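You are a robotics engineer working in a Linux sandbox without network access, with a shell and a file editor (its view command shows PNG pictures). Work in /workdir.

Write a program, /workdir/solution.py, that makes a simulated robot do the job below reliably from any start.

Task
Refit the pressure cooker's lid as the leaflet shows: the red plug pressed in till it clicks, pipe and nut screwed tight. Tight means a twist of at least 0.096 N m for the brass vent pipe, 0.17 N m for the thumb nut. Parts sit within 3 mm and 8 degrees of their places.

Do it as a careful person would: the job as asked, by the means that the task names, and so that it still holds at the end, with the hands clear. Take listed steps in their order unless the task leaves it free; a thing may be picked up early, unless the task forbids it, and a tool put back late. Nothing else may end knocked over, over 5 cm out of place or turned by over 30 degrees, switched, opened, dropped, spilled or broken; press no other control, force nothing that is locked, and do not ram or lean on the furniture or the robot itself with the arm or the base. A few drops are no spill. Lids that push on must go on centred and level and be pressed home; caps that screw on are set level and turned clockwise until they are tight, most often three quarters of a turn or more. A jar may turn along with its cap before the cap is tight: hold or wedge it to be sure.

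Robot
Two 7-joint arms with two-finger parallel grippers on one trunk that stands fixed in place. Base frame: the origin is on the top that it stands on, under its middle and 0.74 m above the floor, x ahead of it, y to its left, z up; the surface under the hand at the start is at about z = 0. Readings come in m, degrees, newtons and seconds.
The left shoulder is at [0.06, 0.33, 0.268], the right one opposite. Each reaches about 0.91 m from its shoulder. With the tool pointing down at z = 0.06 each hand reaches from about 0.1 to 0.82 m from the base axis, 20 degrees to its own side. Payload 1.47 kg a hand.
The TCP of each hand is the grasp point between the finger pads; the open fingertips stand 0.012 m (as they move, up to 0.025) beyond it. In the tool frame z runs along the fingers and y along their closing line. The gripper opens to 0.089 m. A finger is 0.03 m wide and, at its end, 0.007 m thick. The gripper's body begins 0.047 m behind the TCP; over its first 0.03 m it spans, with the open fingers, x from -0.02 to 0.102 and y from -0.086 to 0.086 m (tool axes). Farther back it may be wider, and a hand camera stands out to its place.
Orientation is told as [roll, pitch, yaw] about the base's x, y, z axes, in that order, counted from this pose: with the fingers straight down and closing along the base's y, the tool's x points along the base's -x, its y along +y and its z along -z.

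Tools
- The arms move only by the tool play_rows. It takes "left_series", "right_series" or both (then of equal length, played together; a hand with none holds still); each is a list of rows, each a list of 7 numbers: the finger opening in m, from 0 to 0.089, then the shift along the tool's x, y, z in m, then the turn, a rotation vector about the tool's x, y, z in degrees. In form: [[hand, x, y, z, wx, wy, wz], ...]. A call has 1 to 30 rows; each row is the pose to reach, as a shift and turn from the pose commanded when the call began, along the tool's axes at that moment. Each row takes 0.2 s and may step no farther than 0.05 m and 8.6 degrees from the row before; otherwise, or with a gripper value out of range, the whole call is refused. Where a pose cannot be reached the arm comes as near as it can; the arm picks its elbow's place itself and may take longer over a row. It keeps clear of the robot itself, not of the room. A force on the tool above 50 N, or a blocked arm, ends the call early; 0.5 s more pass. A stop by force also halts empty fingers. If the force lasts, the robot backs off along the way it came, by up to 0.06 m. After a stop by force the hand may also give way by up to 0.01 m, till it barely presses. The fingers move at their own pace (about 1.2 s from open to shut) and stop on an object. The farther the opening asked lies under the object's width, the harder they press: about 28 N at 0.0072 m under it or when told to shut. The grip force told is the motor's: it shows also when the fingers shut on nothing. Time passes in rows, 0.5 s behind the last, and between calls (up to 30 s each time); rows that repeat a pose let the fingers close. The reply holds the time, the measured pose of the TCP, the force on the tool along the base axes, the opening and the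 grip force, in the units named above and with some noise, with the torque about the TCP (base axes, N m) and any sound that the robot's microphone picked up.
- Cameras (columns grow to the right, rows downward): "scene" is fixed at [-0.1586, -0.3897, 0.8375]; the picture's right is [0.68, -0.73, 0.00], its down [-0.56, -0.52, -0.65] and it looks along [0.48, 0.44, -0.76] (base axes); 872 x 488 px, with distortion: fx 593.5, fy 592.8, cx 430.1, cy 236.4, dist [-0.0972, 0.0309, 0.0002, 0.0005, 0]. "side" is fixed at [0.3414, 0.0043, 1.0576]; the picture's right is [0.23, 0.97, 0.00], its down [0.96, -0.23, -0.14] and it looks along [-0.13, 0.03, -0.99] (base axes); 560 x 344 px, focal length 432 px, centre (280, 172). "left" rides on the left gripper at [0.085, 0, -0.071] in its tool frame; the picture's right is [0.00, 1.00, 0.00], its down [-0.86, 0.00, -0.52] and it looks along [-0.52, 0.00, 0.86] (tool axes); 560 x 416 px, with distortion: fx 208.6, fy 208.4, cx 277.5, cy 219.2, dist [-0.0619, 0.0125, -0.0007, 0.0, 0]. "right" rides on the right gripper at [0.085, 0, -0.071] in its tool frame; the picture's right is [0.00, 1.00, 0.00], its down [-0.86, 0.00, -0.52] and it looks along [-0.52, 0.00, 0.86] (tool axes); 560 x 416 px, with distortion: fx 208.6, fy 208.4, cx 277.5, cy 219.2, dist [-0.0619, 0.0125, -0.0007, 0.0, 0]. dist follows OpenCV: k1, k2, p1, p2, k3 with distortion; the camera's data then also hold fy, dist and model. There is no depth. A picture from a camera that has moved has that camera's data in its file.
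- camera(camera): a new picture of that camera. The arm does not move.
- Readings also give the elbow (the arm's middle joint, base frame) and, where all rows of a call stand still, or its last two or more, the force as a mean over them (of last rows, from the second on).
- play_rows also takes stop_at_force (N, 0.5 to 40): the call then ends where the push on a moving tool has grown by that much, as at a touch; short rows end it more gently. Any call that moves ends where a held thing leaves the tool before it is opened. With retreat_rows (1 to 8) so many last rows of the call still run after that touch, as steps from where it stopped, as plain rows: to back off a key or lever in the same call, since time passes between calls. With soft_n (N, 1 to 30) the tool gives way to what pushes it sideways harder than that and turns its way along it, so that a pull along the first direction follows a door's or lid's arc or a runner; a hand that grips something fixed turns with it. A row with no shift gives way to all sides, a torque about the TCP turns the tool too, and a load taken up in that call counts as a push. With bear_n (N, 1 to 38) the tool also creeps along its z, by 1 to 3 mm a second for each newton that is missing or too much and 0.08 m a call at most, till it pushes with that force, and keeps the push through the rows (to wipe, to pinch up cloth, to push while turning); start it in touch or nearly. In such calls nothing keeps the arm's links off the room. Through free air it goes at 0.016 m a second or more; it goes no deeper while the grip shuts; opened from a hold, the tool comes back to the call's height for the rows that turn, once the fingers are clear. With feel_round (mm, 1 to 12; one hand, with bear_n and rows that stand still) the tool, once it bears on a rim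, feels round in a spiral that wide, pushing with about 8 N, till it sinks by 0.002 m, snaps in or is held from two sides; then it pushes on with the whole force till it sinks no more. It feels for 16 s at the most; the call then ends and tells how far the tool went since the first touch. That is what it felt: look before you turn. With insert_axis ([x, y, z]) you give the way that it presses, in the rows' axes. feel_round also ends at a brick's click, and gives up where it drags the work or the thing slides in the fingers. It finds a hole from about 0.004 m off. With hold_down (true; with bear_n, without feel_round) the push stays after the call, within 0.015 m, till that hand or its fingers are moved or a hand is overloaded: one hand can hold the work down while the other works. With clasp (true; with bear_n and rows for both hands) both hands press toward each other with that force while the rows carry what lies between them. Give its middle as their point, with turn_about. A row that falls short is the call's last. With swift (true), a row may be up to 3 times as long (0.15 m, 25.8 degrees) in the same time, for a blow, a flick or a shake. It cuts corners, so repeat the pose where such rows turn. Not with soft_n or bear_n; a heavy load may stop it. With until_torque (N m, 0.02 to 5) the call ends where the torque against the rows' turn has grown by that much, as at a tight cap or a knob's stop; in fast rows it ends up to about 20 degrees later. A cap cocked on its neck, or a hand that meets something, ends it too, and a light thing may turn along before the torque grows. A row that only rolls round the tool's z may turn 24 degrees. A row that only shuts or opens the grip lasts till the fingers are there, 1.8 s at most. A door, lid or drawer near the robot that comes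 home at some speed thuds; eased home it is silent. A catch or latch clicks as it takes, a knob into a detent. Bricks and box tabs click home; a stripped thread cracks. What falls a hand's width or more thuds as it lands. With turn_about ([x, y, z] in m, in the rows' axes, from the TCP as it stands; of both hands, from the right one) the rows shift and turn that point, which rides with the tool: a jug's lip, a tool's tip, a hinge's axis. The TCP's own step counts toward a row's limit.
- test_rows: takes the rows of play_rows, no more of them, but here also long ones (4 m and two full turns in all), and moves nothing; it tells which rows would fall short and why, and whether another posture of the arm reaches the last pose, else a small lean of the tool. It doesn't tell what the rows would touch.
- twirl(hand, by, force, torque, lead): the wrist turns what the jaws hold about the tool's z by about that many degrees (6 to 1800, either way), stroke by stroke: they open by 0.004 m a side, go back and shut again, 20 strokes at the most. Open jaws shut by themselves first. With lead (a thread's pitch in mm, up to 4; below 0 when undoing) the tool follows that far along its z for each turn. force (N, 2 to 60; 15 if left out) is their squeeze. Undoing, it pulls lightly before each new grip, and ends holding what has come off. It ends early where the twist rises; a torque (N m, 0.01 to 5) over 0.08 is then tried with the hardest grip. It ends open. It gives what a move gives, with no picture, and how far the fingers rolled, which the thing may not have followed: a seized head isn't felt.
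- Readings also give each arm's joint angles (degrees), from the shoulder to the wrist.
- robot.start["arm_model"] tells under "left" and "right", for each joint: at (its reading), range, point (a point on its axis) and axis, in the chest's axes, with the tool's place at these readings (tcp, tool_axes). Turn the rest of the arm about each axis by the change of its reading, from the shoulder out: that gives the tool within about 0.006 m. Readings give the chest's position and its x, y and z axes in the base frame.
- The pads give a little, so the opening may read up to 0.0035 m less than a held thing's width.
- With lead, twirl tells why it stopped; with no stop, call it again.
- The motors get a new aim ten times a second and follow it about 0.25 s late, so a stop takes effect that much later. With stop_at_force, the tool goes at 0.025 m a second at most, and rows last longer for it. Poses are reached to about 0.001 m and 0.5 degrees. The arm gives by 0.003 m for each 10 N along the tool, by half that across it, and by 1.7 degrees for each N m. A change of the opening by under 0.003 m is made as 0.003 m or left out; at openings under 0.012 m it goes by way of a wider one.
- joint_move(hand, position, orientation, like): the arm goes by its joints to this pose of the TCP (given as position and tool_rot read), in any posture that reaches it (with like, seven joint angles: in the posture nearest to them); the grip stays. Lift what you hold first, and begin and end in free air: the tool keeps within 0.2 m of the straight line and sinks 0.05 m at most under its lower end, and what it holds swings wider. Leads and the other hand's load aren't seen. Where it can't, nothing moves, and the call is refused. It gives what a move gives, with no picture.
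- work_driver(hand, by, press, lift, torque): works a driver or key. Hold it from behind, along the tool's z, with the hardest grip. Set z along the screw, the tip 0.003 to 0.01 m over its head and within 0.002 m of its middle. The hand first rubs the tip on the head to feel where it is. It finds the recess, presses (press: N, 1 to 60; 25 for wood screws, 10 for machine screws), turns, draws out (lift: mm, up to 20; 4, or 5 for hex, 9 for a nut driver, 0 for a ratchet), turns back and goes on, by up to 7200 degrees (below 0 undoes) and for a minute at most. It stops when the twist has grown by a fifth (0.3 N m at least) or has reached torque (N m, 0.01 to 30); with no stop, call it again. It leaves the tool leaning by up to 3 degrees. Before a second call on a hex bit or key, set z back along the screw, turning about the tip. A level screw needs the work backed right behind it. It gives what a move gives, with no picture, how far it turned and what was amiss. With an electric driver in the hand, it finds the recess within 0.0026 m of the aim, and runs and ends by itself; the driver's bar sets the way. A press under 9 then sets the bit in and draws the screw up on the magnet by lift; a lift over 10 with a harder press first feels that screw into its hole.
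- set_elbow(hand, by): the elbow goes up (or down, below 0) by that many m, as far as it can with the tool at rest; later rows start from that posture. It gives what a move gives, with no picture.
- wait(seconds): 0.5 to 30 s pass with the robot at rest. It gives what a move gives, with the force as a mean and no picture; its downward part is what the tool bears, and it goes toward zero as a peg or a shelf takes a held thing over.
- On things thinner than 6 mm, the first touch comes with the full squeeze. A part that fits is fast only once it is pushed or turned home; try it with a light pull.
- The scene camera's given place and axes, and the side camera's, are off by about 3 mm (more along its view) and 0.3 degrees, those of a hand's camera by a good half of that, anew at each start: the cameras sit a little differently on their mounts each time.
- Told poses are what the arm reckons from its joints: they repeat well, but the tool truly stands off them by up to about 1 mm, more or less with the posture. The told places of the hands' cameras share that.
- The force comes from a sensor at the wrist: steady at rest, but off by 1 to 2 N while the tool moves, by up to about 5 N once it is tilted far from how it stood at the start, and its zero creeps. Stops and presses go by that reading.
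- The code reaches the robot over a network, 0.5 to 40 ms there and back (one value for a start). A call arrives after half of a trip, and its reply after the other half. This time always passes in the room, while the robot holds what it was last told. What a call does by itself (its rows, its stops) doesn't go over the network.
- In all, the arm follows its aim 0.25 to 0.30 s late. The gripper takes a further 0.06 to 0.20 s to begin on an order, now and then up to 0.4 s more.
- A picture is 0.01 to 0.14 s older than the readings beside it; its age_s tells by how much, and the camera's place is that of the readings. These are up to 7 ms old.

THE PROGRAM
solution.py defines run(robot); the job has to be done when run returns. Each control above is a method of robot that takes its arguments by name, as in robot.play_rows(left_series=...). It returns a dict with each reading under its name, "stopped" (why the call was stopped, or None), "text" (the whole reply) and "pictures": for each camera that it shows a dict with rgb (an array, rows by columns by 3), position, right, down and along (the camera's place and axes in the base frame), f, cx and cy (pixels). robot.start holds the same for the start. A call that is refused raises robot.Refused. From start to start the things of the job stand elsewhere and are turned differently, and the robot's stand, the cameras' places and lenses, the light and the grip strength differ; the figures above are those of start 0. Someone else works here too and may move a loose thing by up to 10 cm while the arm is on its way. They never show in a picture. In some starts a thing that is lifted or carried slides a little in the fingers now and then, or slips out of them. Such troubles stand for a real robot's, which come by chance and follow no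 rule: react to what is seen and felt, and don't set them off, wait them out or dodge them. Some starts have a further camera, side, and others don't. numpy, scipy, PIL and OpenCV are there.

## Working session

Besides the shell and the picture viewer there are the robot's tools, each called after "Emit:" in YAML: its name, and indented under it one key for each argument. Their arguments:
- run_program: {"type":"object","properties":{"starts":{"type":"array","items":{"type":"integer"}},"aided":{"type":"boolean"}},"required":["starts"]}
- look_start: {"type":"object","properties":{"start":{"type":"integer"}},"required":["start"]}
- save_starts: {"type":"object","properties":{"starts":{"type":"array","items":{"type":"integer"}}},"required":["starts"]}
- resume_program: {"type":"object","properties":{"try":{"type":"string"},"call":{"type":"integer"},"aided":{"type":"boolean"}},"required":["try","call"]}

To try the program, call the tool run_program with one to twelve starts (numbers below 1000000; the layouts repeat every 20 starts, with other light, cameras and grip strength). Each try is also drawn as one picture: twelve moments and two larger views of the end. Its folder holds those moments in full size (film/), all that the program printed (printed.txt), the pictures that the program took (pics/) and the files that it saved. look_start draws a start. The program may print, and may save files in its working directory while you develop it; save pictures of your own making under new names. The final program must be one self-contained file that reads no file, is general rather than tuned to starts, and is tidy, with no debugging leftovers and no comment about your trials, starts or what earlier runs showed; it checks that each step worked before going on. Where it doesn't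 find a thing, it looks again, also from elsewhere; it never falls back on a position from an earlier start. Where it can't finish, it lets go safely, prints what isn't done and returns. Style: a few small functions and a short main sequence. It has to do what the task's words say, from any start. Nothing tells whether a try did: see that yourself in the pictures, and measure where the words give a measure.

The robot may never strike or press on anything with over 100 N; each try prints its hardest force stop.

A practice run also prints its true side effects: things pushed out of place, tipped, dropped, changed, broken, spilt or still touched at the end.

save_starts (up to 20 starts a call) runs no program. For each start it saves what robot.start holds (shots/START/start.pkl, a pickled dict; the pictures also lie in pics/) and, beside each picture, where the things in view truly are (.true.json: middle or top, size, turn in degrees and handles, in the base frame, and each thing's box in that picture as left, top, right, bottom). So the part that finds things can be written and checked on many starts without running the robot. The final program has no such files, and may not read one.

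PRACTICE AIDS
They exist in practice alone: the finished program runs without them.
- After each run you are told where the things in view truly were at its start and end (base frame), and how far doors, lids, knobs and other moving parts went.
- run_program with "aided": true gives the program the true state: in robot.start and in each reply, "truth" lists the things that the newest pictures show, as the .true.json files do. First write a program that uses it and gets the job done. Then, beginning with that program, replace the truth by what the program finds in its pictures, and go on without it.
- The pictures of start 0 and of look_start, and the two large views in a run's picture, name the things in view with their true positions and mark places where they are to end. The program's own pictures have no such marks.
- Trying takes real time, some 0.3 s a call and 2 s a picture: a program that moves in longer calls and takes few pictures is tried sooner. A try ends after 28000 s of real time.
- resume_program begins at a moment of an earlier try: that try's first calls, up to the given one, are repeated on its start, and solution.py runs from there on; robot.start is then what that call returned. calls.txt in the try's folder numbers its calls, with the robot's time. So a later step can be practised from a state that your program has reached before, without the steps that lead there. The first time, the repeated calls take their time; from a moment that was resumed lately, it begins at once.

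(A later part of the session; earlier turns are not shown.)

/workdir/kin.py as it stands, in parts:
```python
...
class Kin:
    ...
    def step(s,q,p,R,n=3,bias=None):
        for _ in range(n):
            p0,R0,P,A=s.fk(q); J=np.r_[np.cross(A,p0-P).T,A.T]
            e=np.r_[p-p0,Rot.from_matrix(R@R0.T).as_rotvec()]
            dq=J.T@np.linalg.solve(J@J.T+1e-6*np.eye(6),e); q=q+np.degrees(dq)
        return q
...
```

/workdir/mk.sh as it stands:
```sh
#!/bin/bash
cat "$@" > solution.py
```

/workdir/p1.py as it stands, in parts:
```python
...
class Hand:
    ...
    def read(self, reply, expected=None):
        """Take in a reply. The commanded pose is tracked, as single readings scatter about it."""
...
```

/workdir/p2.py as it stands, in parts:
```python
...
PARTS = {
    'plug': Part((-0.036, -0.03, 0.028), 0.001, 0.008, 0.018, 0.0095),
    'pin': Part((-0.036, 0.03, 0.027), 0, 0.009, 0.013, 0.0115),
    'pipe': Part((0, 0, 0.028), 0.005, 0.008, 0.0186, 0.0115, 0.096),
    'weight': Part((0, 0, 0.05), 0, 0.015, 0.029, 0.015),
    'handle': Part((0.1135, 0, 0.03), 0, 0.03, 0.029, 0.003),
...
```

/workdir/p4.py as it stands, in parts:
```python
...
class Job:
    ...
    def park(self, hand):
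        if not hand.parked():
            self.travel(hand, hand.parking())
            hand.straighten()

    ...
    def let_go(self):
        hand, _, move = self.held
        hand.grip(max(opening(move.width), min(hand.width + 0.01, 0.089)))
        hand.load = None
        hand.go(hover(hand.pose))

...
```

```bash
cd /workdir && cat p2.py
```

```text
def box(x, y, z, spacing=0.009):
    """Points that fill a box, given by its ranges."""
    ticks = [np.linspace(a, b, int(abs(b - a) / spacing) + 2) for a, b in (x, y, z)]
    return np.array(list(product(*ticks)))


def finger_boxes(gap):
    """Pads and links of both fingers, in the hand's frame (x away from its camera, z up)."""
    g = gap / 2
    one = [box((-0.015, 0.015), (g, g + 0.007), (-TIP, -0.012)),
           box((-0.016, 0.016), (g, g + 0.014), (-0.012, 0.012)),
           box((-0.019, 0.019), (g, g + 0.027), (0.012, 0.035)),
           box((-0.022, 0.022), (0.6 * g, g + 0.044), (0.035, 0.075), 0.02)]
    return one + [points * [1, -1, 1] for points in one]


HAND_BODY = np.concatenate([box((-0.042, 0.042), (-0.066, 0.066), (0.075, 0.17), 0.025),
                            box((-0.108, -0.04), (-0.018, 0.018), (0.062, 0.11), 0.02),
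                            box((0.04, 0.06), (-0.024, 0.024), (0.082, 0.13), 0.025),
                            box((-0.05, 0.05), (-0.05, 0.05), (0.17, 0.31), 0.035)])


# ------------------------------------------------------------------- things

def ring(x, y, z, radius, count):
    """A level circle as edge pieces: each a point and one a little farther along."""
    angle = np.linspace(0, 2 * np.pi, count, endpoint=False)[:, None] + [0, 0.01]
    return np.stack([x + radius * np.cos(angle), y + radius * np.sin(angle), z + 0 * angle], -1)


def polyline(corners, z, spacing=0.003):
    """A level line through these corners, as edge pieces."""
    pieces = []
    for a, b in zip(corners, corners[1:]):
        a, b = np.r_[a, z], np.r_[b, z]
        share = np.linspace(0, 1, int(np.linalg.norm(b - a) / spacing) + 3)[1:-1, None] + [0, 0.001]
        pieces.append(a + share[..., None] * (b - a))
    return np.concatenate(pieces)


def barrel_edges(radius, low, high, eye):
    """The edges of a cylinder about z that show to an eye."""
    near, far = (high, low) if eye[2] > (low + high) / 2 else (low, high)
    facing = np.arctan2(eye[1], eye[0])
    limb = np.arccos(min(radius / np.hypot(*eye[:2]), 0.99))
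    at = lambda a, z: np.stack(np.broadcast_arrays(radius * np.cos(a), radius * np.sin(a), z), -1)
    heights = np.linspace(low, high, 7)[1:-1, None] + [0, 0.0001]
    return np.concatenate([ring(0, 0, near, radius, 28),
                           at(facing + np.linspace(-limb, limb, 10)[:, None] + [0, 0.01], far),
                           at(facing - limb, heights), at(facing + limb, heights)])


class Shape:
    """A round thing's form about its own middle.

    barrels: (radius, from, to, shows the colour), with heights from the foot.
    glossy: only the upper side shows the colour; the rest mirrors the table.
    """
    attitudes = [(0, [0]), (90, range(0, 360, 15))]     # pitches of rest, with the yaws to try
    facings = ()                                        # turns that only the edges tell apart

    def __init__(self, colour, height, barrels, glossy=False):
        self.colour, self.height, self.glossy = colour, height, glossy
        self.foot = np.array([0, 0, -height / 2])
        self.barrels = [(r, a - height / 2, b - height / 2) for r, a, b, shows in barrels if shows]
        self.solids = [(np.r_[ring(0, 0, a, r, 16), ring(0, 0, b, r, 16)][:, 0] + self.foot, shows)
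                       for r, a, b, shows in barrels]

    points = property(lambda self: np.concatenate([points for points, _ in self.solids]))
    size = property(lambda self: np.ptp(self.points, axis=0).max())
    radius = property(lambda self: self.points[:, 1].max())

    def rest(self, pitch):
        """Height of the middle over what it stands or lies on."""
        return self.radius if pitch == 90 else self.height / 2

    def edges(self, pose, eye):
        eye = (eye - pose[:3]) @ axes(pose)
        return placed(np.concatenate([barrel_edges(*barrel, eye) for barrel in self.barrels]), pose)


class Handle(Shape):
    attitudes = [(0, range(0, 180, 5))]
    facings = (0, 180)

    def __init__(self):
        super().__init__('dull', 0.016, [], True)
        half = [(-0.0815, 0.014), (-0.0285, 0.014), (0.066, 0.0165), (0.076, 0.0135), (0.0815, 0.006)]
        outline = half + [(x, -y) for x, y in half[::-1]] + half[:1]
        self.solids = [(np.concatenate([polyline(outline, z, 0.01)[:, 0] for z in (-0.008, 0.008)]), True)]
        self.marks = np.concatenate([polyline(outline, 0.008)]
                                    + [ring(x, 0, 0.008, 0.0037, 20) for x in (-0.0705, -0.0435)])

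    def edges(self, pose, eye):
        return placed(self.marks, pose)


# seat: the part's foot on the lid. proud: how much higher it sits before it is pressed or screwed.
# depth: how far it goes into or onto its seat. bite: the fingertips' height over its foot.
Part = namedtuple('Part', 'seat proud depth width bite torque', defaults=[0])
PARTS = {
    'plug': Part((-0.036, -0.03, 0.028), 0.001, 0.008, 0.018, 0.0095),
    'pin': Part((-0.036, 0.03, 0.027), 0, 0.009, 0.013, 0.0115),
    'pipe': Part((0, 0, 0.028), 0.005, 0.008, 0.0186, 0.0115, 0.096),
    'weight': Part((0, 0, 0.05), 0, 0.015, 0.029, 0.015),
    'handle': Part((0.1135, 0, 0.03), 0, 0.03, 0.029, 0.003),
    'nut': Part((0.07, 0, 0.046), 0.006, 0.014, 0.025, 0.003, 0.17),
}
SHAPES = {
    'plug': Shape('red', 0.019, [(0.005, 0, 0.008, True), (0.009, 0.008, 0.0178, True)]),
    'pin': Shape('gold', 0.021, [(0.003, 0, 0.009, False), (0.0065, 0.009, 0.0205, True)]),
    'pipe': Shape('gold', 0.037, [(0.004, 0, 0.0095, True), (0.0093, 0.0095, 0.0205, True),
                                  (0.003, 0.0205, 0.037, True)]),
    'weight': Shape('black', 0.032, [(0.013, 0, 0.015, False), (0.0143, 0.015, 0.0276, True),
                                     (0.0108, 0.0276, 0.032, True)]),
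    'handle': Handle(),
    'nut': Shape('bright', 0.014, [(0.0125, 0, 0.014, True), (0.0037, 0.0139, 0.014, True)], True),
}
STUD = Shape('bright', 0.012, [(0.003, 0, 0.012, True)])
LID_TOP = 0.0265


class Lid(Shape):
    """The lid, with the parts that are seated on it by now."""
    attitudes = [(0, [0])]
    facings = np.arange(0, 360, 1.5)
    bare_seats = {
        'plug': ring(-0.036, -0.03, 0.036, 0.011, 24), 'pin': ring(-0.036, 0.03, 0.036, 0.008, 24),
        'pipe': ring(0, 0, 0.036, 0.011, 24),
        'handle': polyline([(0.0345, -0.0135), (0.088, -0.0135), (0.088, 0.0135), (0.0345, 0.0135),
                            (0.0345, -0.0135)], 0.03)}
    posts = [ring(0.043, 0, 0.044, 0.003, 8), ring(0.07, 0, 0.06, 0.003, 8), *bare_seats.values()]

    def __init__(self, seated):
        super().__init__('grey', LID_TOP, [(0.09, 0, 0.012, True), (0.074, 0.012, LID_TOP, True)], True)
        self.rims = np.r_[ring(0, 0, 0.012, 0.09, 90), ring(0, 0, LID_TOP, 0.074, 90)]
        self.seated = seated

    def seat(self, name, pose):
        return shifted(pose, PARTS[name].seat + self.foot - SHAPES[name].foot)

    def stud(self, pose):
        return shifted(pose, (0.07, 0, 0.054) + self.foot)

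    def edges(self, pose, eye):
        pieces = [placed(self.rims + self.foot, pose), STUD.edges(self.stud(pose), eye)]
        for name, marks in self.bare_seats.items():
            if name not in self.seated:
                pieces.append(placed(marks + self.foot, pose))
            elif name != 'pipe':
                droop = np.array([0, 0, -0.0022, 0, 5]) * (name == 'handle')
                pieces.append(SHAPES[name].edges(self.seat(name, pose) + droop, eye))
        return np.concatenate(pieces)


# ------------------------------------------------------------------- vision

def ramp(value, zero, one):
    return np.clip((value - zero) / (one - zero), 0, 1).astype(np.float32)


def colour_masks(rgb):
    """How much each pixel shows each colour, judged against the blue table."""
    light = np.log(cv2.GaussianBlur(rgb.astype(np.float32), (0, 0), 0.6) + 6)
    blue = light[..., 2] - light[..., 0]
    table = np.median(light[blue > np.percentile(blue, 88) - 0.15], axis=0)
    red, green, blue = np.moveaxis(light - table, 2, 0)
    warm, reddish = ramp(red - blue, 0.55, 0.85), ramp(red - green, 0.7, 0.95)
    bare = ramp(red - blue, 0.3, 0.15)
    grey = (1 - bare) * (1 - warm)
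    return {'table': bare, 'grey': grey, 'red': reddish,
            'gold': warm * (1 - reddish) * ramp(green - blue, 0.2, 0.8),
            'dull': grey * ramp(green, 0.4, 0.15), 'bright': grey * ramp(green, -0.35, -0.05),
            'black': np.maximum(grey * ramp(green, -0.05, -0.35), ramp(green, -0.7, -1) * (1 - warm))}


class View:
    """A picture from a hand's camera, without what the hidden solids cover."""

    def __init__(self, picture, mount=None, hidden=()):
        self.picture = picture
        self.mounted(np.zeros(6) if mount is None else mount)
        self.image = cv2.GaussianBlur(np.sqrt(picture['rgb'].astype(np.float32)), (0, 0), 0.6)
        self.masks = colour_masks(picture['rgb'])
        self.open = np.ones(self.image.shape[:2], np.float32)
        self.open[int(0.88 * len(self.open)):] = 0
        for points in hidden:
            hull = cv2.convexHull(self.pixels(points).round().astype(np.int32))
            cv2.fillConvexPoly(self.open, hull, 0)
            cv2.polylines(self.open, [hull], True, 0, 3)

    def mounted(self, mount):
        """Correct the camera's told place by a shift and a turn along its own axes."""
        u, _, v = np.linalg.svd(np.transpose([self.picture[k] for k in ('right', 'down', 'along')]))
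        self.eye = self.picture['position'] + u @ v @ mount[:3]
        self.axes = u @ v @ Rotation.from_rotvec(mount[3:]).as_matrix()

    def pixels(self, points):
        lens = self.picture
        k1, k2, p1, p2, k3 = lens.get('dist', np.zeros(5))
        seen = (points - self.eye) @ self.axes
        x, y = np.moveaxis(np.clip(seen[..., :2] / np.maximum(seen[..., 2:], 1e-3), -2.5, 2.5), -1, 0)
        r = x * x + y * y
        scale = 1 + r * (k1 + r * (k2 + r * k3))
        return np.stack([lens['cx'] + lens['f'] * (x * scale + 2 * p1 * x * y + p2 * (r + 2 * x * x)),
                         lens['cy'] + lens.get('fy', lens['f']) * (y * scale + p1 * (r + 2 * y * y)
                                                                   + 2 * p2 * x * y)], -1)

    def sample(self, colour, points):
        """The colour's share at these points, and whether they are in sight."""
        where = self.pixels(points).astype(np.float32)
        in_sight = cv2.remap(self.open, where, None, cv2.INTER_LINEAR)
        return cv2.remap(self.masks[colour], where, None, cv2.INTER_LINEAR) * in_sight, in_sight

    def edges(self, pieces, reach):
        """For each edge piece: its normal, where along it the picture's edge lies, how clear
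        that is, and whether the piece is in sight."""
        ends = self.pixels(pieces)
        normal = (ends[:, 1] - ends[:, 0])[:, ::-1] * [1, -1]
        normal /= np.linalg.norm(normal, axis=1)[:, None] + 1e-12
        across = np.arange(-reach - 1, reach + 1.1, 0.25)
        where = (ends[:, :1] + across[:, None] * normal[:, None]).astype(np.float32)
        profile = cv2.remap(self.image, where, None, cv2.INTER_CUBIC, borderMode=cv2.BORDER_REPLICATE)
        step = np.linalg.norm(profile[:, 4:] - profile[:, :-4], axis=2)
        before, here, after, across = step[:, :-2], step[:, 1:-1], step[:, 2:], across[3:-3]
        peaks = here * (here >= before) * (here > after)
        best = np.arange(len(ends)), np.argmax(peaks * np.exp(-(across / reach) ** 2), axis=1)
        fine = (before - after)[best] / ((before + after - 2 * here)[best] - 1e-6)
        offset = across[best[1]] + np.clip(fine / 8, -0.25, 0.25)
        in_sight = cv2.remap(self.open, where, None, cv2.INTER_NEAREST).min(axis=1)
        clearness = np.minimum(peaks[best] / 0.6, 1) * in_sight
        return normal, np.sum(normal * ends[:, 0], axis=1) + offset, clearness, in_sight


def level_grid(xs, ys, z):
    return np.stack(np.broadcast_arrays(xs[:, None], ys, z), -1)


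def stencil(shape, pose, view, cell, size=64):
    """Weights that favour the colour inside the thing's outline and none around it."""
    inside, whole = np.zeros((2, size, size), np.uint8)
    for points in (placed(points, pose) for points, shows in shape.solids if shows):
        rays = points - view.eye
        flat = ((view.eye + rays * (pose[2] - view.eye[2]) / rays[:, 2:] - pose[:3]) / cell)[:, 1::-1]
        flat = (16 * (flat + size // 2)).astype(np.int32)
        upper = points[:, 2] > points[:, 2].mean() - (0.0001 if shape.glossy else 1)
        cv2.fillConvexPoly(whole, cv2.convexHull(flat), 255, cv2.LINE_AA, 4)
        cv2.fillConvexPoly(inside, cv2.convexHull(flat[upper]), 255, cv2.LINE_AA, 4)
    inside = cv2.erode(inside, np.ones((2, 2))) // 2 + cv2.erode(inside, np.ones((2, 2)), anchor=(0, 0)) // 2
    around = cv2.dilate(whole, cv2.getStructuringElement(cv2.MORPH_ELLIPSE, (7, 7))) - whole
    return (inside / max(inside.sum(), 1) - around / max(around.sum(), 1)).astype(np.float32)


def match(shape, views, spot, floor, pitch, yaws):
    """The score (up to 1) and pose of the best fit of a thing's outline near a spot."""
    cell = (1.15 * shape.size + 0.05) / 64
    span, z = np.arange(-44, 44) * cell, floor + shape.rest(pitch)
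    patches = [view.sample(shape.colour, level_grid(spot[0] + span, spot[1] + span, z))[0] for view in views]
    found = []
    for yaw in yaws:
        pose = np.r_[spot, z, yaw, pitch]
        scores = np.mean([cv2.matchTemplate(patch, stencil(shape, pose, view, cell), cv2.TM_CCORR)
                          for patch, view in zip(patches, views)], axis=0)
        pose[:2] += (np.array(np.unravel_index(scores.argmax(), scores.shape)) - 12) * cell
        found.append((scores.max(), pose))
    return best_of(found)


def best_of(found):
    return max(found, key=lambda entry: entry[0], default=(0, None))


def fit_edges(views, edges_for, start, reaches=(7, 4, 2.5, 1.5, 1.2), prior=lambda x: []):
    """Fit parameters so that edges_for(parameters, view) lie on the pictures' edges."""
    x = np.array(start, float)
    for reach in reaches:
        found = [view.edges(edges_for(x, view), reach) for view in views]

        def misses(x):
            return np.concatenate([weight * (np.sum(normal * view.pixels(edges_for(x, view)[:, 0]), 1) - at)
                                   for view, (normal, at, weight, _) in zip(views, found)] + [prior(x)])
        x = optimize.least_squares(misses, x, loss='cauchy', f_scale=reach / 4, x_scale='jac', max_nfev=6).x
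    return x


def agreement(shape, pose, views):
    """The share of a thing's edges that the pictures show where the pose has them."""
    shares = []
    for view in views:
        pieces = shape.edges(pose, view.eye)
        normal, at, weight, in_sight = view.edges(pieces, 2)
        miss = np.sum(normal * view.pixels(pieces[:, 0]), axis=1) - at
        shares.append(np.mean(weight * np.exp(-miss ** 2) + 0.4 * (1 - in_sight)))
    return np.mean(shares)


def refine(shape, views, pose):
    """The pose fitted to the pictures' edges; for lid and handle also the way they point."""
    turns = len(shape.facings) or pose[4] == 90
    posed = lambda x: np.array([x[0], x[1], pose[2], x[2] if turns else pose[3], pose[4]])
    fit = lambda x: posed(fit_edges(views, lambda x, view: shape.edges(posed(x), view.eye), x[[0, 1, 3]]))
    quality = lambda guess: agreement(shape, guess, views)
    centred = fit(pose)
    guesses = sorted((turned(centred, by) for by in shape.facings), key=quality)[-2:]
    return max(map(fit, guesses), key=quality, default=centred)


def measure(shape, views, spot, floor, likely_pitch):
    """How well (up to 1) and in which pose the pictures show a thing near a spot."""
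    sees = lambda view: view.sample('table', np.array([[[*spot, floor + 0.01]]]))[1][0, 0] > 0.5
    views, found = sorted(filter(sees, views), key=lambda view: np.linalg.norm(view.eye[:2] - spot))[:4], []
    for pitch, yaws in shape.attitudes if views else []:
        score, pose = match(shape, views, spot, floor, pitch, yaws)
        if score > 0.3:
            pose = refine(shape, views[:3], pose)
            score = 0.7 * score + 0.3 * agreement(shape, pose, views[:3]) - 0.05 * (pitch != likely_pitch)
            found.append((score, pose))
    return best_of(found)


def offset(shape, view, pose, frame, reach):
    """How far a thing is off a pose, along the x and y of a frame and within this reach of each."""
    posed = lambda x: np.r_[pose[:3] + axes(frame)[:, :2] @ x, pose[3:]]
    start = max(product(*(np.arange(-most, most + 1e-6, 0.0008) for most in reach)),
                key=lambda x: agreement(shape, posed(x), [view]))
    return fit_edges([view], lambda x, view: shape.edges(posed(x), view.eye), start, (2, 1.5))


def measure_mount(shape, views, pose):
    """How the camera truly sits on the hand, and a thing's pose, from views of it from several sides."""
    posed = lambda x: np.array([x[0], x[1], pose[2], x[2], 0])

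    def edges_for(x, view):
        view.mounted(x[3:])
        return shape.edges(posed(x), view.eye)
    x = fit_edges(views, edges_for, np.r_[pose[[0, 1, 3]], np.zeros(6)], (8, 5, 3, 2, 1.5, 1.2),
                  lambda x: 100 * x[6:])
    return x[3:], posed(x)
```

```bash
cd /workdir && cat p3.py
```

```text
# -------------------------------------------------------------------- table

CELL = 0.0025
GROUND = level_grid(np.arange(-0.2, 0.8, CELL), np.arange(-0.75, 0.75, CELL), 0)
SURE = 0.45     # the score from which a thing counts as found


def post(x, y, radius, top):
    return ring(x, y, top, radius, 16)[:, 0]


TRUNK = [post(0, 0, 0.057, 0.07), post(0, 0, 0.02, 1)]
BRACKET = box((-0.13, 0.077), (-0.026, 0.026), (0.113, 0.113))


def cells(points):
    index = ((points[..., :2] - GROUND[0, 0, :2]) / CELL).round().astype(np.int32)
    return tuple(np.moveaxis(np.clip(index, 0, np.subtract(GROUND.shape[:2], 1)), -1, 0))


def disk(radius):
    return cv2.getStructuringElement(cv2.MORPH_ELLIPSE, (2 * round(radius / CELL) + 1,) * 2)


def footprint(points, margin=0):
    hull = cv2.convexHull(np.stack(cells(points)[::-1], -1).astype(np.int32))
    return cv2.dilate(cv2.fillConvexPoly(np.zeros(GROUND.shape[:2], np.uint8), hull, 1), disk(margin)) > 0


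class Table:
    """Where the top is bare, where the things are and which are on the lid by now."""

    def __init__(self, hands):
        self.bare = np.zeros(GROUND.shape[:2], bool)
        self.columns = TRUNK + [post(*hand.base, 0.068, 0.07) for hand in hands]
        self.things, self.seated = {}, []
        self.lid = Lid(self.seated)
        self.shapes = {**SHAPES, 'lid': self.lid}

    def seat(self, name):
        return self.lid.seat(name, self.things['lid'])

    def outlines(self, *without):
        """The solids of all known things but these, of the lid's bosses and of the robot, as points."""
        poses, solids = dict(self.things), list(self.columns)
        if 'lid' in poses:
            poses.update({name: self.seat(name) for name in self.seated})
            solids += [placed(marks[:, 0] + self.lid.foot, poses['lid']) for marks in self.lid.posts]
        return solids + [placed(points, pose) for name, pose in poses.items() if name not in without
                         for points, _ in self.shapes[name].solids]

    def learn(self, views):
        for view in views:
            self.bare |= view.sample('table', GROUND)[0] > 0.6

    def beyond(self):
        """How far each cell lies behind the front of the leaflet or the wall."""
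        covered = cv2.morphologyEx(np.uint8(~self.bare), cv2.MORPH_CLOSE, disk(0.005))
        covered = cv2.morphologyEx(covered, cv2.MORPH_OPEN, disk(0.022)) * (GROUND[..., 0] > 0.3)
        labels = ndimage.label(covered)[0]
        return CELL * np.cumsum(np.maximum.accumulate(labels == labels[-1, 0]), axis=0)

    def heights(self, without=None):
        behind = self.beyond()
        front = GROUND[np.argmax(behind[:, np.abs(GROUND[0, :, 1]) < 0.3] > 0, axis=0).min(), 0, 0]
        clutter = cv2.morphologyEx(np.uint8(~self.bare), cv2.MORPH_OPEN, disk(CELL))
        heights = np.maximum(0.02 * clutter, np.minimum(0.01 * (behind > 0) + 1.5 * behind, 0.28))
        heights[GROUND[..., 0] > front + 0.19] = 1
        for points in self.outlines(without) + [BRACKET]:
            heights = np.maximum(heights, footprint(points) * points[:, 2].max())
        return heights.astype(np.float32)

    def floor(self, name, spots):
        """The height on which a thing would rest at these spots."""
        if name == 'lid':
            return 0
        return LID_TOP * (np.linalg.norm(spots[..., :2] - self.things['lid'][:2], axis=-1) < 0.074)

    def likely_spots(self, name, views):
        """Where the views show patches of a thing's colour and size that nothing else explains."""
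        shape = self.shapes[name]
        allowed = footprint(GROUND[self.bare]) & ((self.beyond() == 0) | (name == 'lid'))
        for points in self.outlines(name, 'lid'):
            allowed &= ~footprint(points, 0.006)
        grid = GROUND[::2, ::2].copy()
        grid[..., 2] = self.floor(name, grid) + shape.height / 2
        share, in_sight = np.sum([view.sample(shape.colour, grid) for view in views], axis=0)
        votes, scale = share / (in_sight + 0.5), (shape.radius + shape.size / 4) / (3 * CELL)
        blobs = ndimage.gaussian_filter(votes, 0.7 * scale) - ndimage.gaussian_filter(votes, 2 * scale)
        blobs *= (blobs == ndimage.maximum_filter(blobs, 5)) * allowed[::2, ::2]
        return grid.reshape(-1, 3)[np.argsort(-blobs, axis=None)[:5], :2]

    def find(self, name, views):
        """Look for a thing where it was last seen, then all over; true if it was found."""
        shape, last, score = self.shapes[name], self.things.pop(name, None), 0
        if last is not None:
            score, pose = measure(shape, views, last[:2], last[2] - shape.rest(last[4]), last[4])
        if score < SURE:
            score, pose = best_of(measure(shape, views, spot, self.floor(name, spot), 90 * (name == 'pipe'))
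                                  for spot in self.likely_spots(name, views))
        if score >= SURE:
            self.things[name] = pose
            self.bare |= footprint(placed(shape.points, pose), 0.012)
        return name in self.things

    def free_spots(self, hand, name):
        """Places where this hand could put a part down and take it up well, the best first."""
        heights = self.heights(name)
        heights[footprint(placed(SHAPES['handle'].points, self.seat('handle')))] += 0.03
        room, headroom = (CELL * ndimage.distance_transform_edt(heights <= z)[::12, ::12] for z in (0, 0.068))
        spots = GROUND[::12, ::12, :2]
        away = lambda point: np.linalg.norm(spots - point[:2], axis=2)
        cost = (away(self.things['lid']) + 0.5 * away(self.things.get(name, hand.pose))
                + 2 * np.abs(away(hand.base) - 0.33)
                + 8 * np.maximum(0.05 + SHAPES[name].size / 2 - room, 0) + 4 * np.maximum(0.15 - headroom, 0))
        usable = room > 0.015 + SHAPES[name].size / 2
        return spots[usable][np.argsort(cost[usable])]


# ----------------------------------------------------------------- planning

HOVER = 0.075       # how far back from a grip the hand looks at the part
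TWIST = 135         # how far the wrist may turn from its middle
Move = namedtuple('Move', 'grip width part goal stroke', defaults=[None, 0])


class Space:
    """Tells where a hand has room."""

    def __init__(self, heights):
        self.levels = [cv2.dilate(heights, disk(margin)) for margin in (0.0025, 0.005, 0.01, 0.02)]

    def above(self, points, poses, level, by):
        points = np.concatenate([placed(points, pose) for pose in poses])
        return np.all(points[:, 2] > self.levels[level][cells(points)] + by)

    def room(self, poses, gap):
        """0 if the hand would touch something, up to 4 with ample room."""
        if not self.above(HAND_BODY, poses, 2, 0.008):
            return 0
        fingers = np.concatenate(finger_boxes(gap))
        return sum(self.above(fingers, poses, level, 0.001) for level in range(4))

    def route(self, hand, start, end, gap, load=None):
        """Legs up, across and down again, as low as is safe; None if there is no way."""
        points = np.concatenate([HAND_BODY, *finger_boxes(gap)] + ([] if load is None else [load]))
        for height in np.arange(0.13, 0.38, 0.04):
            up, over = (np.r_[pose[:2], max(pose[2], height), pose[3:]] for pose in (start, end))
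            across = hand.swing(up, over)
            if self.above(points, across, 2, 0.018):
                legs = [steps(start, up), across, steps(over, end)]
                if self.room(legs[2], gap):
                    return [leg for leg, a, b in zip(legs, (start, up, over), (up, over, end)) if np.any(a != b)]


def opening(width):
    return max(width, 0.012) + 0.014


def hover(grip):
    return shifted(grip, [0, 0, HOVER])


def plain_grips(name, pose, leans):
    """Grips across a part as it rests, with the hand leaning by one of these angles."""
    shape, part = SHAPES[name], PARTS[name]
    floor, bite, yaws = pose[2] - shape.rest(pose[4]), 0.003, pose[3] + np.array([0, 180])
    if name == 'handle':
        points = [[x, 0, 0] for x in ((0, -0.04, 0.04) if any(leans) else (-0.05,))]
    else:
        points = [[0, 0, np.mean(max(shape.barrels)[1:])]]
        if pose[4] != 90:
            bite, yaws = part.bite, range(0, 360, 30 if any(leans) else 15)
    level = lambda lean: floor + max(bite, 0.003 + 0.007 * abs(np.sin(np.radians(lean))))
    return [Move(shifted(np.r_[point[:2], level(lean), yaw, lean], [-0.008 * np.sign(lean), 0, TIP]), part.width, pose)
            for point, yaw, lean in product(placed(points, pose), yaws, leans)]


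def righting_grips(name, pose):
    """Grips on the top end of a lying part, leaning so that the hand can stand it on its foot."""
    shape = SHAPES[name]
    along, width, lean = (0.035, 0.006, 50) if name == 'pipe' else (0.0195, PARTS[name].width, 55)
    corner = placed([shape.radius - 0.002, 0, along - shape.height / 2], pose)
    return [Move(shifted(np.r_[corner, pose[3], lean], [-0.015, 0, TIP]), width, pose)]


def seat_goals(table, hand, name, move):
    """Ways to hold the part in its seat; for a screw, with the stroke that the wrist has there."""
    seat = raised(table.seat(name), PARTS[name].proud)
    if name == 'handle':
        return [move._replace(goal=seat)]
    facing = lambda twist: np.r_[seat[:3], hand.bearing(seat) + 180 + twist - move.grip[3] + move.part[3], 0]
    strokes = (180, 120, 72) if PARTS[name].torque else (0,)
    return [move._replace(goal=facing(middle + stroke / 2), stroke=stroke)
            for stroke in strokes for middle in (0, 30, -30, 60, -60, 90, -90)]


def resting_goals(table, hand, name, move, pitch):
    """Ways to put the part down on a free spot, with the hand crosswise to the arm."""
    for spot, twist in product(table.free_spots(hand, name)[:60], (90, -90)):
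        yaw = hand.bearing(spot) + 180 + twist - move.grip[3] + move.part[3]
        yield move._replace(goal=np.r_[spot, SHAPES[name].rest(pitch), yaw, pitch])


def held_points(name, move):
    return (placed(SHAPES[name].points, move.part) - move.grip[:3]) @ axes(move.grip)


def delivery(space, hand, name, move, start):
    """Legs that bring a held part from start into its goal, or None."""
    down = hand.wound(carried(move.grip, move.part, move.goal))
    turn = steps(down, turned(down, -move.stroke))
    if max(abs(hand.twist(pose)) for pose in (down, turn[-1])) > TWIST:
        return None
    over = raised(down, HOVER)
    if not space.room(turn + steps(down, over, 0.02) + steps(down, hover(down), 0.02), opening(move.width)):
        return None
    if move.goal[4] == 90 and not ranked(space, hand, righting_grips(name, move.goal)):
        return None
    legs = space.route(hand, start, over, move.width, held_points(name, move))
    return None if legs is None else legs + [steps(over, down), turn]


def ranked(space, hand, moves):
    """Those of these grips for which the hand has room, the best first."""
    found = []
    for move in moves:
        grip = hand.wound(move.grip)
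        room = abs(hand.twist(grip)) <= TWIST and space.room(steps(hover(grip), grip, 0.015), opening(move.width))
        if room:
            cost = (0, 2, 1, 0.3, 0)[room] + abs(hand.twist(grip)) / 150 + abs(grip[4]) / 25
            found.append((cost, move._replace(grip=grip)))
    return [move for _, move in sorted(found, key=lambda entry: entry[0])]


def first_goal(space, hand, name, moves, start, legs=()):
    """The first of these moves that the arm can carry out from start, after the given legs."""
    ways = ((move, delivery(space, hand, name, move, start)) for move in moves)
    for move, way in islice(filter(lambda entry: entry[1], ways), 10):
        if hand.can_follow([*legs, *way]):
            return move


def reachable(space, hand, moves):
    """Those of these grips that the arm can get to, each with the legs there and back up."""
    for move in moves:
        start = hover(move.grip)
        legs = space.route(hand, hand.pose, start, opening(move.width))
        if legs is not None and hand.can_follow(legs + [steps(start, move.grip)]):
            yield move, legs + [steps(start, move.grip), [start]]
```

```bash
cd /workdir && cat p4.py dbg.py
```

```text
# ---------------------------------------------------------------------- job

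LOOKOUTS = [(0.27, 0.22, 0.26), (0.26, 0.08, 0.22), (0.3, 0.38, 0.22)]
LEANS = (0, 20, 35, 50, -20)


class Job:
    def __init__(self, robot):
        self.hands = [Hand(robot, 'left'), Hand(robot, 'right')]
        self.table = Table(self.hands)
        self.table.learn(self.view(hand, robot.start['pictures'][hand.name]) for hand in self.hands)
        self.held = None        # hand, name and move of the part that was taken last

    # looking

    def view(self, hand, picture=None):
        picture = picture or hand.picture()
        solids = finger_boxes(hand.width) + ([] if hand.load is None else [hand.load])
        return View(picture, hand.mount, [placed(points, hand.pose) for points in solids])

    def look_round(self, hand, spot, twists):
        """Views from one spot with the wrist turned by these angles."""
        views = []
        for twist in twists if hand.twist(hand.pose) > 0 else twists[::-1]:
            self.travel(hand, np.r_[spot, hand.bearing(spot) + 180 + twist, 0])
            views.append(self.view(hand))
        return views

    def survey(self, wanted):
        """Look over the table, from further places if need be, till these things are found."""
        names = [name for name in ('lid', 'plug', 'pipe', 'pin', 'handle', 'weight', 'nut')
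                 if name not in self.table.seated]
        for lookout in LOOKOUTS:
            views = []
            for hand in sorted(self.hands, key=Hand.parked):
                self.make_room(hand)
                views += self.look_round(hand, np.multiply(lookout, [1, hand.side, 1]), (135, 45, -45, -135))
            self.table.learn(views)
            for name in names:
                if name == 'lid' or name not in self.table.things:
                    if not self.table.find(name, views) and name == 'lid':
                        break
            missing = [name for name in ('lid', *wanted) if name not in self.table.things]
            if not missing:
                return
        raise Setback(f'not found: {", ".join(missing)}')

    def calibrate(self, hand):
        """Measure how the hand's camera sits, from three views of the lid."""
        views = self.look_round(hand, np.r_[self.table.things['lid'][:2], 0.15], (110, 0, -110))
        if not self.table.find('lid', views):
            raise Setback('the lid is not where it was')
        hand.mount, self.table.things['lid'] = measure_mount(self.table.lid, views, self.table.things['lid'])

    def sight_lid(self, hand, view):
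        """Measure the lid anew; if it has moved, look for it from higher up and return false."""
        lid = refine(self.table.lid, [view], self.table.things['lid'])
        if agreement(self.table.lid, lid, [view]) > 0.5:
            self.table.things['lid'] = lid
            return True
        if not self.table.find('lid', self.look_round(hand, np.r_[hand.pose[:2], 0.27], (90, 0, -90))):
            raise Setback('the lid is not where it was')
        return False

    # moving

    def travel(self, hand, pose, name=None):
        """Take the hand through free air to a pose; name is the part that it goes to."""
        if 'lid' in self.table.things:
            legs = Space(self.table.heights(name)).route(hand, hand.pose, pose, hand.width, hand.load)
        else:
            up = np.r_[hand.pose[:2], max(hand.pose[2], 0.26), hand.pose[3:]]
            legs = [steps(hand.pose, up), hand.swing(up, pose)]
        if legs is None:
            raise Setback(f'no free way for the {hand.name} hand')
        hand.move(legs)

    def park(self, hand):
        if not hand.parked():
            self.travel(hand, hand.parking())
            hand.straighten()

    def make_room(self, hand):
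        for other in self.hands:
            if other is not hand:
                self.park(other)

    def options(self, name, aside):
        """Grips and goals for a part: to its seat, else onto its foot, else to a better place."""
        pose = self.table.things[name]
        if pose[4] == 90:
            yield righting_grips(name, pose), partial(resting_goals, pitch=0)
        elif not aside:
            yield plain_grips(name, pose, [0]), seat_goals
        yield plain_grips(name, pose, LEANS), partial(resting_goals, pitch=pose[4])

    def plan(self, name, aside):
        """A hand and the best move that it can make with the part."""
        spot = self.table.things[name][:2]
        awkward = lambda hand: abs(np.linalg.norm(spot - hand.base) - 0.25) + 0.08 * hand.parked()
        for grips, goals in self.options(name, aside):
            for hand in sorted(self.hands, key=awkward):
                space = Space(self.table.heights(name))
                moves = ranked(space, hand, grips)
                if moves:
                    self.make_room(hand)
                for move, legs in islice(reachable(space, hand, moves), 3):
                    move = first_goal(space, hand, name, goals(self.table, hand, name, move), hover(move.grip), legs)
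                    if move:
                        return hand, move
        raise Setback(f'the {name} is out of reach')

    # handling

    def pick(self, hand, name, move):
        """Go to a part, look and take it; returns the move as made, or None if it needs a new plan."""
        hand.grip(opening(move.width))
        self.travel(hand, hover(move.grip), name)
        if not self.table.find(name, [self.view(hand)]):
            raise Setback(f'the {name} is not where it was')
        seen = self.table.things[name]
        seen[3] = move.part[3] + wrap(seen[3] - move.part[3])
        if np.any(np.abs(seen - move.part) > [0.012, 0.012, 0.003, 15, 0]):
            return None
        grip = carried(move.grip, move.part, seen)
        hand.settle(shifted(grip, [0, 0, 0.04]))
        if hand.feel(grip, 4):
            raise Setback(f'the fingers met something at the {name}')
        hand.settle(grip)
        move = move._replace(grip=hand.pose, part=seen)
        hand.grip(move.width - 0.005 if name in ('plug', 'pin', 'weight') else 0)
        hand.load, self.held = held_points(name, move), (hand, name, move)
        del self.table.things[name]
        self.check_hold()
        hand.go(raised(hand.pose, 0.01))
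        hand.go(hover(hand.pose))
        return move

    def check_hold(self):
        hand, name, move = self.held
        if not -0.004 < hand.width - move.width < 0.003:
            raise Setback(f'the {name} is not in the fingers')

    def let_go(self):
        hand, _, move = self.held
        hand.grip(max(opening(move.width), min(hand.width + 0.01, 0.089)))
        hand.load = None
        hand.go(hover(hand.pose))

    def put_down(self, move):
        hand, name, _ = self.held
        down = hand.wound(carried(move.grip, move.part, move.goal))
        self.travel(hand, raised(down, HOVER))
        hand.go(raised(down, 0.015))
        if hand.width < 0.002:
            raise Setback(f'the {name} is not in the fingers')
        hand.feel(raised(down, -0.0015), 2.5)
        self.let_go()
        self.table.things[name] = move.goal * [1, 1, 1, name == 'handle' or move.goal[4] == 90, 1]

    def fetch(self, name, aside=False):
        """Get a part into a hand, ready for its seat; or, with aside, just move it to a free spot."""
        for _ in range(7):
            if name not in self.table.things or 'lid' not in self.table.things:
                self.survey([name])
            hand, move = self.plan(name, aside)
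            if hand.mount is None:
                self.calibrate(hand)
                continue
            move = self.pick(hand, name, move)
            if move and move.goal[2] > LID_TOP:
                return
            if move:
                self.put_down(move)
                if aside:
                    return
        raise Setback(f'no good grip on the {name}')

    def aim(self):
        """Look at lid and part from over the seat; returns the hand's pose with the part resting there."""
        hand, name, move = self.held
        for _ in range(3):
            down = self.seated_hand()
            self.travel(hand, shifted(down, [0, 0.06 * (name == 'handle'), HOVER]))
            self.check_hold()
            view, pose = self.view(hand), hand.pose
            if self.sight_lid(hand, view) and np.linalg.norm(self.seated_hand()[:2] - down[:2]) < 0.015:
                break
        else:
            raise Setback('the lid cannot be measured')
        expected = carried(move.part, move.grip, pose)
        along, across = offset(SHAPES[name], View(view.picture, hand.mount), expected, pose, (0.012, 0.0016))
        if abs(along) > 0.003:
            raise Setback(f'the {name} has slid in the fingers')
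        down = shifted(self.seated_hand(), [-0.7 * along, -across, 0])
        if name == 'nut':
            stud = self.table.lid.stud(self.table.things['lid'])
            down[:2] += offset(STUD, view, stud, np.zeros(5), (0.0032, 0.0032))
        return down

    def seated_hand(self):
        hand, name, move = self.held
        seat = raised(self.table.seat(name), PARTS[name].proud)
        if name != 'handle':
            seat[3] = move.goal[3]
        return hand.wound(carried(move.grip, move.part, seat))

    def insert(self, down):
        """Lower the held part into its seat, feeling for the way in if it lands on the rim."""
        hand, name, _ = self.held
        drop = PARTS[name].depth - PARTS[name].proud
        hand.go(raised(down, HOVER))
        hand.settle(raised(down, drop + 0.004))
        if hand.feel(raised(down, -0.004), 3):
            for push in ({'bear_n': 6}, {'bear_n': 7, 'feel_round': 3}, None):
                if abs(hand.pose[2] - down[2]) < 0.2 * drop + 0.001:
                    return True
                if push and hand.pose[2] > down[2]:
                    hand.roll([0] * 10, **push)
        hand.go(raised(hand.pose, HOVER))
        return False

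    def touch(self, hand, name):
        """Bring the shut fingertips down on a seated part; returns how high it stands over its place."""
        top = np.r_[raised(self.table.seat(name), SHAPES[name].height / 2 + TIP)[:3], hand.pose[3], 0]
        hand.grip(0)
        hand.go(raised(top, 0.02))
        hand.feel(raised(top, -0.005), 2.5)
        return hand.pose[2] - top[2]

    def press_home(self, hand):
        for force in (15, 25, 32, 38, 38):
            if 'snap' not in hand.sounds and 'click' not in hand.sounds:
                hand.roll([0] * 4, bear_n=force)
        return 'snap' in hand.sounds or 'click' in hand.sounds

    def regrip(self, pose):
        """Open, turn back to a pose and shut again; returns the wrist's reading with no twist on it."""
        hand, name, _ = self.held
        hand.grip(PARTS[name].width + 0.008)
        back = hand.pose[3] - pose[3]
        hand.roll(np.linspace(0, back, int(abs(back) / 22) + 2)[1:])
        hand.settle(pose)
        zero = hand.moment[2]
        hand.grip(0)
        self.check_hold()
        return zero

    def tighten(self, pose):
        """Turn on slowly, pressing the lid down, till the twist is well over what the part needs."""
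        hand, name, _ = self.held
        for press in (10, 14, 18, 14):
            zero, twist = self.regrip(pose), 0
            for _ in range(5):
                hand.roll([1.5, 3, 4.5], bear_n=press)
                if hand.pose[2] < pose[2] - 0.004:
                    break
                twist = hand.moment[2] - zero
                if twist > 1.25 * PARTS[name].torque:
                    return True
            if twist < 0.05:
                break
        return False

    def screw(self):
        """Run the part down its thread stroke by stroke, and tighten it."""
        hand, name, move = self.held
        level = PARTS[name].seat[2] + PARTS[name].bite + TIP + 0.0028
        start = np.r_[hand.pose[:2], level, hand.pose[3], 0]
        if hand.gap > 0:
            self.regrip(start)
        for _ in range(3600 // move.stroke):
            stopped = hand.roll(np.arange(12, move.stroke + 1, 12), bear_n=4, until_torque=0.09)
            if stopped and self.tighten(start):
                return
            self.regrip(start)
        raise Setback(f'the {name} does not get tight')

    def clear_for_handle(self):
        """Move the nut aside if the handle would come to lie over it."""
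        nut = self.table.things.get('nut')
        covered = footprint(placed(SHAPES['handle'].points, self.table.seat('handle')), 0.04)
        if nut is not None and covered[cells(nut)]:
            self.fetch('nut', aside=True)

    def set_in(self, name):
        if name == 'handle':
            self.clear_for_handle()
        self.fetch(name)
        self.held[0].sounds = ''
        if not (self.insert(self.aim()) or self.insert(self.aim())):
            raise Setback(f'the {name} does not go into its seat')
        self.table.seated.append(name)

    def come_back(self):
        """Bring the hand round the seated part again, to finish what a setback broke off."""
        hand, name, move = self.held
        self.make_room(hand)
        hand.grip(opening(move.width))
        for _ in range(2):
            self.travel(hand, raised(self.seated_hand(), HOVER))
            self.sight_lid(hand, self.view(hand))
        hand.go(raised(self.seated_hand(), 0.04))
        if hand.feel(self.seated_hand()):
            raise Setback(f'the fingers met something at the {name}')

    def check_seated(self):
        """Feel that the part stands at its height; the plug is then pressed home."""
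        hand, name, _ = self.held
        excess = self.touch(hand, name) - 0.001 * (name == 'plug')
        clicked = name != 'plug' or (abs(excess) < 0.003 and self.press_home(hand))
        hand.go(hover(hand.pose))
        if excess < -0.003 or (excess > 0.003 and not PARTS[name].torque):
            self.table.seated.remove(name)
            self.table.things[name] = raised(self.table.seat(name), max(excess, 0))
        if abs(excess) > 0.003 or not clicked:
            raise Setback(f'the {name} is not home')

    def fit(self, name):
        if name in self.table.seated:
            self.come_back()
        else:
            self.set_in(name)
        if PARTS[name].torque:
            self.screw()
        self.let_go()
        if name != 'handle':
            self.check_seated()

    def recover(self):
        """Get the hands empty and up again after a setback."""
        if self.held and self.held[0].load is not None:
            hand, name, move = self.held
            if name in self.table.seated or hand.width < 0.002 or hand.pose[2] < move.grip[2] + 0.005:
                self.let_go()
            else:
                goals = resting_goals(self.table, hand, name, move, move.part[4])
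                self.put_down(first_goal(Space(self.table.heights()), hand, name, goals, hand.pose)
                              or move._replace(goal=move.part))
        for hand in self.hands:
            if hand.pose[2] < 0.095:
                hand.go(hover(hand.pose))


def run(robot):
    job = Job(robot)
    job.survey(PARTS)
    for name in PARTS:
        for attempt in range(4):
            try:
                job.fit(name)
                break
            except Setback as setback:
                print(setback)
                job.recover()
        else:
            print('not done:', name)
            break
    for hand in job.hands:
        job.park(hand)


# ---- development only
import pickle as _pk, time as _tm, traceback as _tb, functools as _ft
np.set_printoptions(precision=4, suppress=True, linewidth=200)
_S = {'truth': {}, 'views': [], 'calls': 0, 't': 0, 'tests': 0}
_SHORT = {'small cooker lid': 'lid', 'yellow pressure pin': 'pin', 'valve weight': 'weight', 'black lid handle': 'handle',
          'red safety plug': 'plug', 'brass vent pipe': 'pipe', 'thumb nut': 'nut', 'leaflet': 'leaflet', 'valve board': 'board'}
def _f(v):
    if isinstance(v, np.ndarray) and v.shape == (5,): return '[%.1f %.1f %.1f %.1f %.0f]' % (*(v[:3] * 1e3), *v[3:])
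    if isinstance(v, Hand): return v.name[0].upper()
    if isinstance(v, Move): return 'Move(grip%s goal%s %d)' % (_f(v.grip), _f(v.goal), v.stroke)
    if isinstance(v, tuple): return '(' + ' '.join(map(_f, v)) + ')'
    if isinstance(v, (float, np.floating)): return '%.4f' % v
    if isinstance(v, (list, View, dict)): return type(v).__name__
    return str(v)
def _tr(n):
    t = _S['truth'].get(n)
    return '' if not t else '<%s %.0f %.0f f%.0f y%.0f t%.0f>' % (n, t['centre'][0] * 1e3, t['centre'][1] * 1e3, t['foot_top_z'][0] * 1e3, t['yaw'], t['tilt'])
_L = []
def _log(*a): _L.append(' '.join(map(str, ('c%d t%.0f' % (_S['calls'], _S['t']), *a))))
class _Robot:
    def __init__(s, r): s.r = r; s.start = r.start; s.Refused = r.Refused
    def __getattr__(s, k):
        def call(**kw):
            _S['calls'] += 1
            try: r = getattr(s.r, k)(**kw)
            except s.r.Refused as e:
                _log('REFUSED', k, str(e)[:150]); raise
            _S['t'] = r.get('time', _S['t'])
            if k == 'test_rows':
                _S['tests'] += 1
                if 'every row' not in r['text']: _log('  test:', r['text'][:130].replace('\n', ' '))
            if k == 'camera':
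                _S['now'] = {_SHORT[t['name']]: t for t in r.get('truth') or []}; _S['truth'].update(_S['now'])
            if r.get('heard'): _log('HEARD', r['heard'])
            opts = {a: b for a, b in kw.items() if 'series' not in a}
            if k == 'play_rows' and (r['stopped'] or 'bear_n' in opts):
                h = 'left' if 'left_series' in kw else 'right'
                _log('    ', opts, (np.array(r[h + '_position']) * 1e3).round(1), r[h + '_tool_rot'][2], 'F', r[h + '_wrist_force'], 'Mz', r[h + '_moment'][2], 'gap', r[h + '_finger_gap'], (r['stopped'] or '').replace('stopped in row', 'r').replace(' (%s hand)' % h, '')[:40])
            return r
        return call
def _wrap(cls, name, extra=lambda *a: '', n=9):
    fn = getattr(cls, name)
    def w(self, *a, **k):
        out = fn(self, *a, **k)
        _log(name, *map(_f, a[:n]), '->', _f(out), extra(self, *a))
        return out
    setattr(cls, name, w)
_view = Job.view
def _v(self, hand, picture=None):
    v = _view(self, hand, picture)
    _S['views'].append(dict(call=_S['calls'], hand=hand.name, picture={k: x for k, x in v.picture.items()}, pose=hand.pose, width=hand.width, mount=hand.mount,
                            load=hand.load, truth=_S.get('now'), things=dict(self.table.things), seated=list(self.table.seated), held=getattr(self,'held',None) and (self.held[1], tuple(self.held[2]))))
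    return v
Job.view = _v
_measure = measure
def measure(*a):
    out = _measure(*a); _S.setdefault('scores', []).append(round(float(out[0]), 2)); return out
_wrap(Table, 'find', lambda s, n, v: '%s %s %s' % (_f(s.things.get(n)), _tr(n), _S.pop('scores', '')))
_wrap(Job, 'sight_lid', lambda s, h, v: '%s %s agree %.2f' % (_f(s.table.things['lid']), _tr('lid'), _S['ag']))
_agreement = agreement
def agreement(*a):
    _S['ag'] = _agreement(*a); return _S['ag']
_wrap(Job, 'calibrate', lambda s, h: '%s %s %s' % (h.mount, _f(s.table.things['lid']), _tr('lid')))
_wrap(Job, 'plan')
_wrap(Job, 'pick', lambda s, h, n, m: 'w %.4f' % h.width, 2)
_wrap(Job, 'put_down', n=0)
_wrap(Job, 'aim', lambda s: _tr(s.held[1]) + _f(carried(s.held[2].part, s.held[2].grip, s.held[0].pose)) + ' off %s' % (_S['off'] * 1e3).round(1))
_wrap(Job, 'insert', lambda s, d: _f(s.held[0].pose))
_ho = offset
def offset(*a):
    out = _ho(*a)
    if a[0] is STUD: _log('stud', (out * 1e3).round(1)); return out
    _S['off'] = out
    if abs(out[0]) > .003: _log('off', out, _f(a[2]), [_tr(n) for n in SHAPES if SHAPES[n] is a[0]])
    return out
_wrap(Job, 'touch'); _wrap(Job, 'tighten'); _wrap(Job, 'fit')
_init = Setback.__init__
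def _si(self, *a): _log('SETBACK', *a); _S.setdefault('sb', []).append('c%d %s' % (_S['calls'], a[0])); _init(self, *a)
Setback.__init__ = _si
_run = run
def run(robot):
    t0 = _tm.time()
    try: _run(_Robot(robot))
    except Exception: print(_tb.format_exc()[-1500:]); _S.setdefault('sb', []).append('CRASH')
    open('log.txt', 'w').write('\n'.join(_L) + '\n')
    _pk.dump(_S['views'], open('views.pkl', 'wb'))
    print(' | '.join(_S.get('sb', [])) + '\nEND calls %d tests %d t %.0f real %.0f' % (_S['calls'], _S['tests'], _S['t'], _tm.time() - t0), 'cpu %.0f' % _tm.process_time())
```

```bash
cd /workdir && python3 - <<'EOF'
s=open('p4.py').read()
i=s.index('def run(robot):')
s=s[:i].rstrip('\n')+'''

    def withdraw(self, hand):
        if hand.load is not None:
            self.let_go()
        self.park(hand)

    def tried(self, step, *args):
        """Make a step; if it meets a setback, say so and return false."""
        try:
            step(*args)
        except (Setback, self.robot.Refused) as setback:
            print(f'Setback: {setback}')
            return False
        return True

    def persist(self, name):
        """Fit a part, beginning afresh after each setback; true once it is home."""
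        for _ in range(5):
            if self.tried(self.fit, name):
                return True
            self.tried(self.recover) or self.tried(self.recover)
        return False


def run(robot):
    job, to_do = Job(robot), list(PARTS)
    job.tried(job.survey, PARTS)
    while to_do and job.persist(to_do[0]):
        to_do.pop(0)
    for hand in sorted(job.hands, key=Hand.parked):
        job.tried(job.withdraw, hand)
    print(f'Not done: {", ".join(to_do)}.' if to_do else 'The lid is refitted.')
'''
s=s.replace("""        self.hands = [Hand(robot, 'left'), Hand(robot, 'right')]
""","""        self.robot = robot
        self.hands = [Hand(robot, 'left'), Hand(robot, 'right')]
""")
open('p4.py','w').write(s)
EOF
./mk.sh p1.py p2.py p3.py p4.py dbg.py && python3 -c "import solution"
```

```text
(no output)
```

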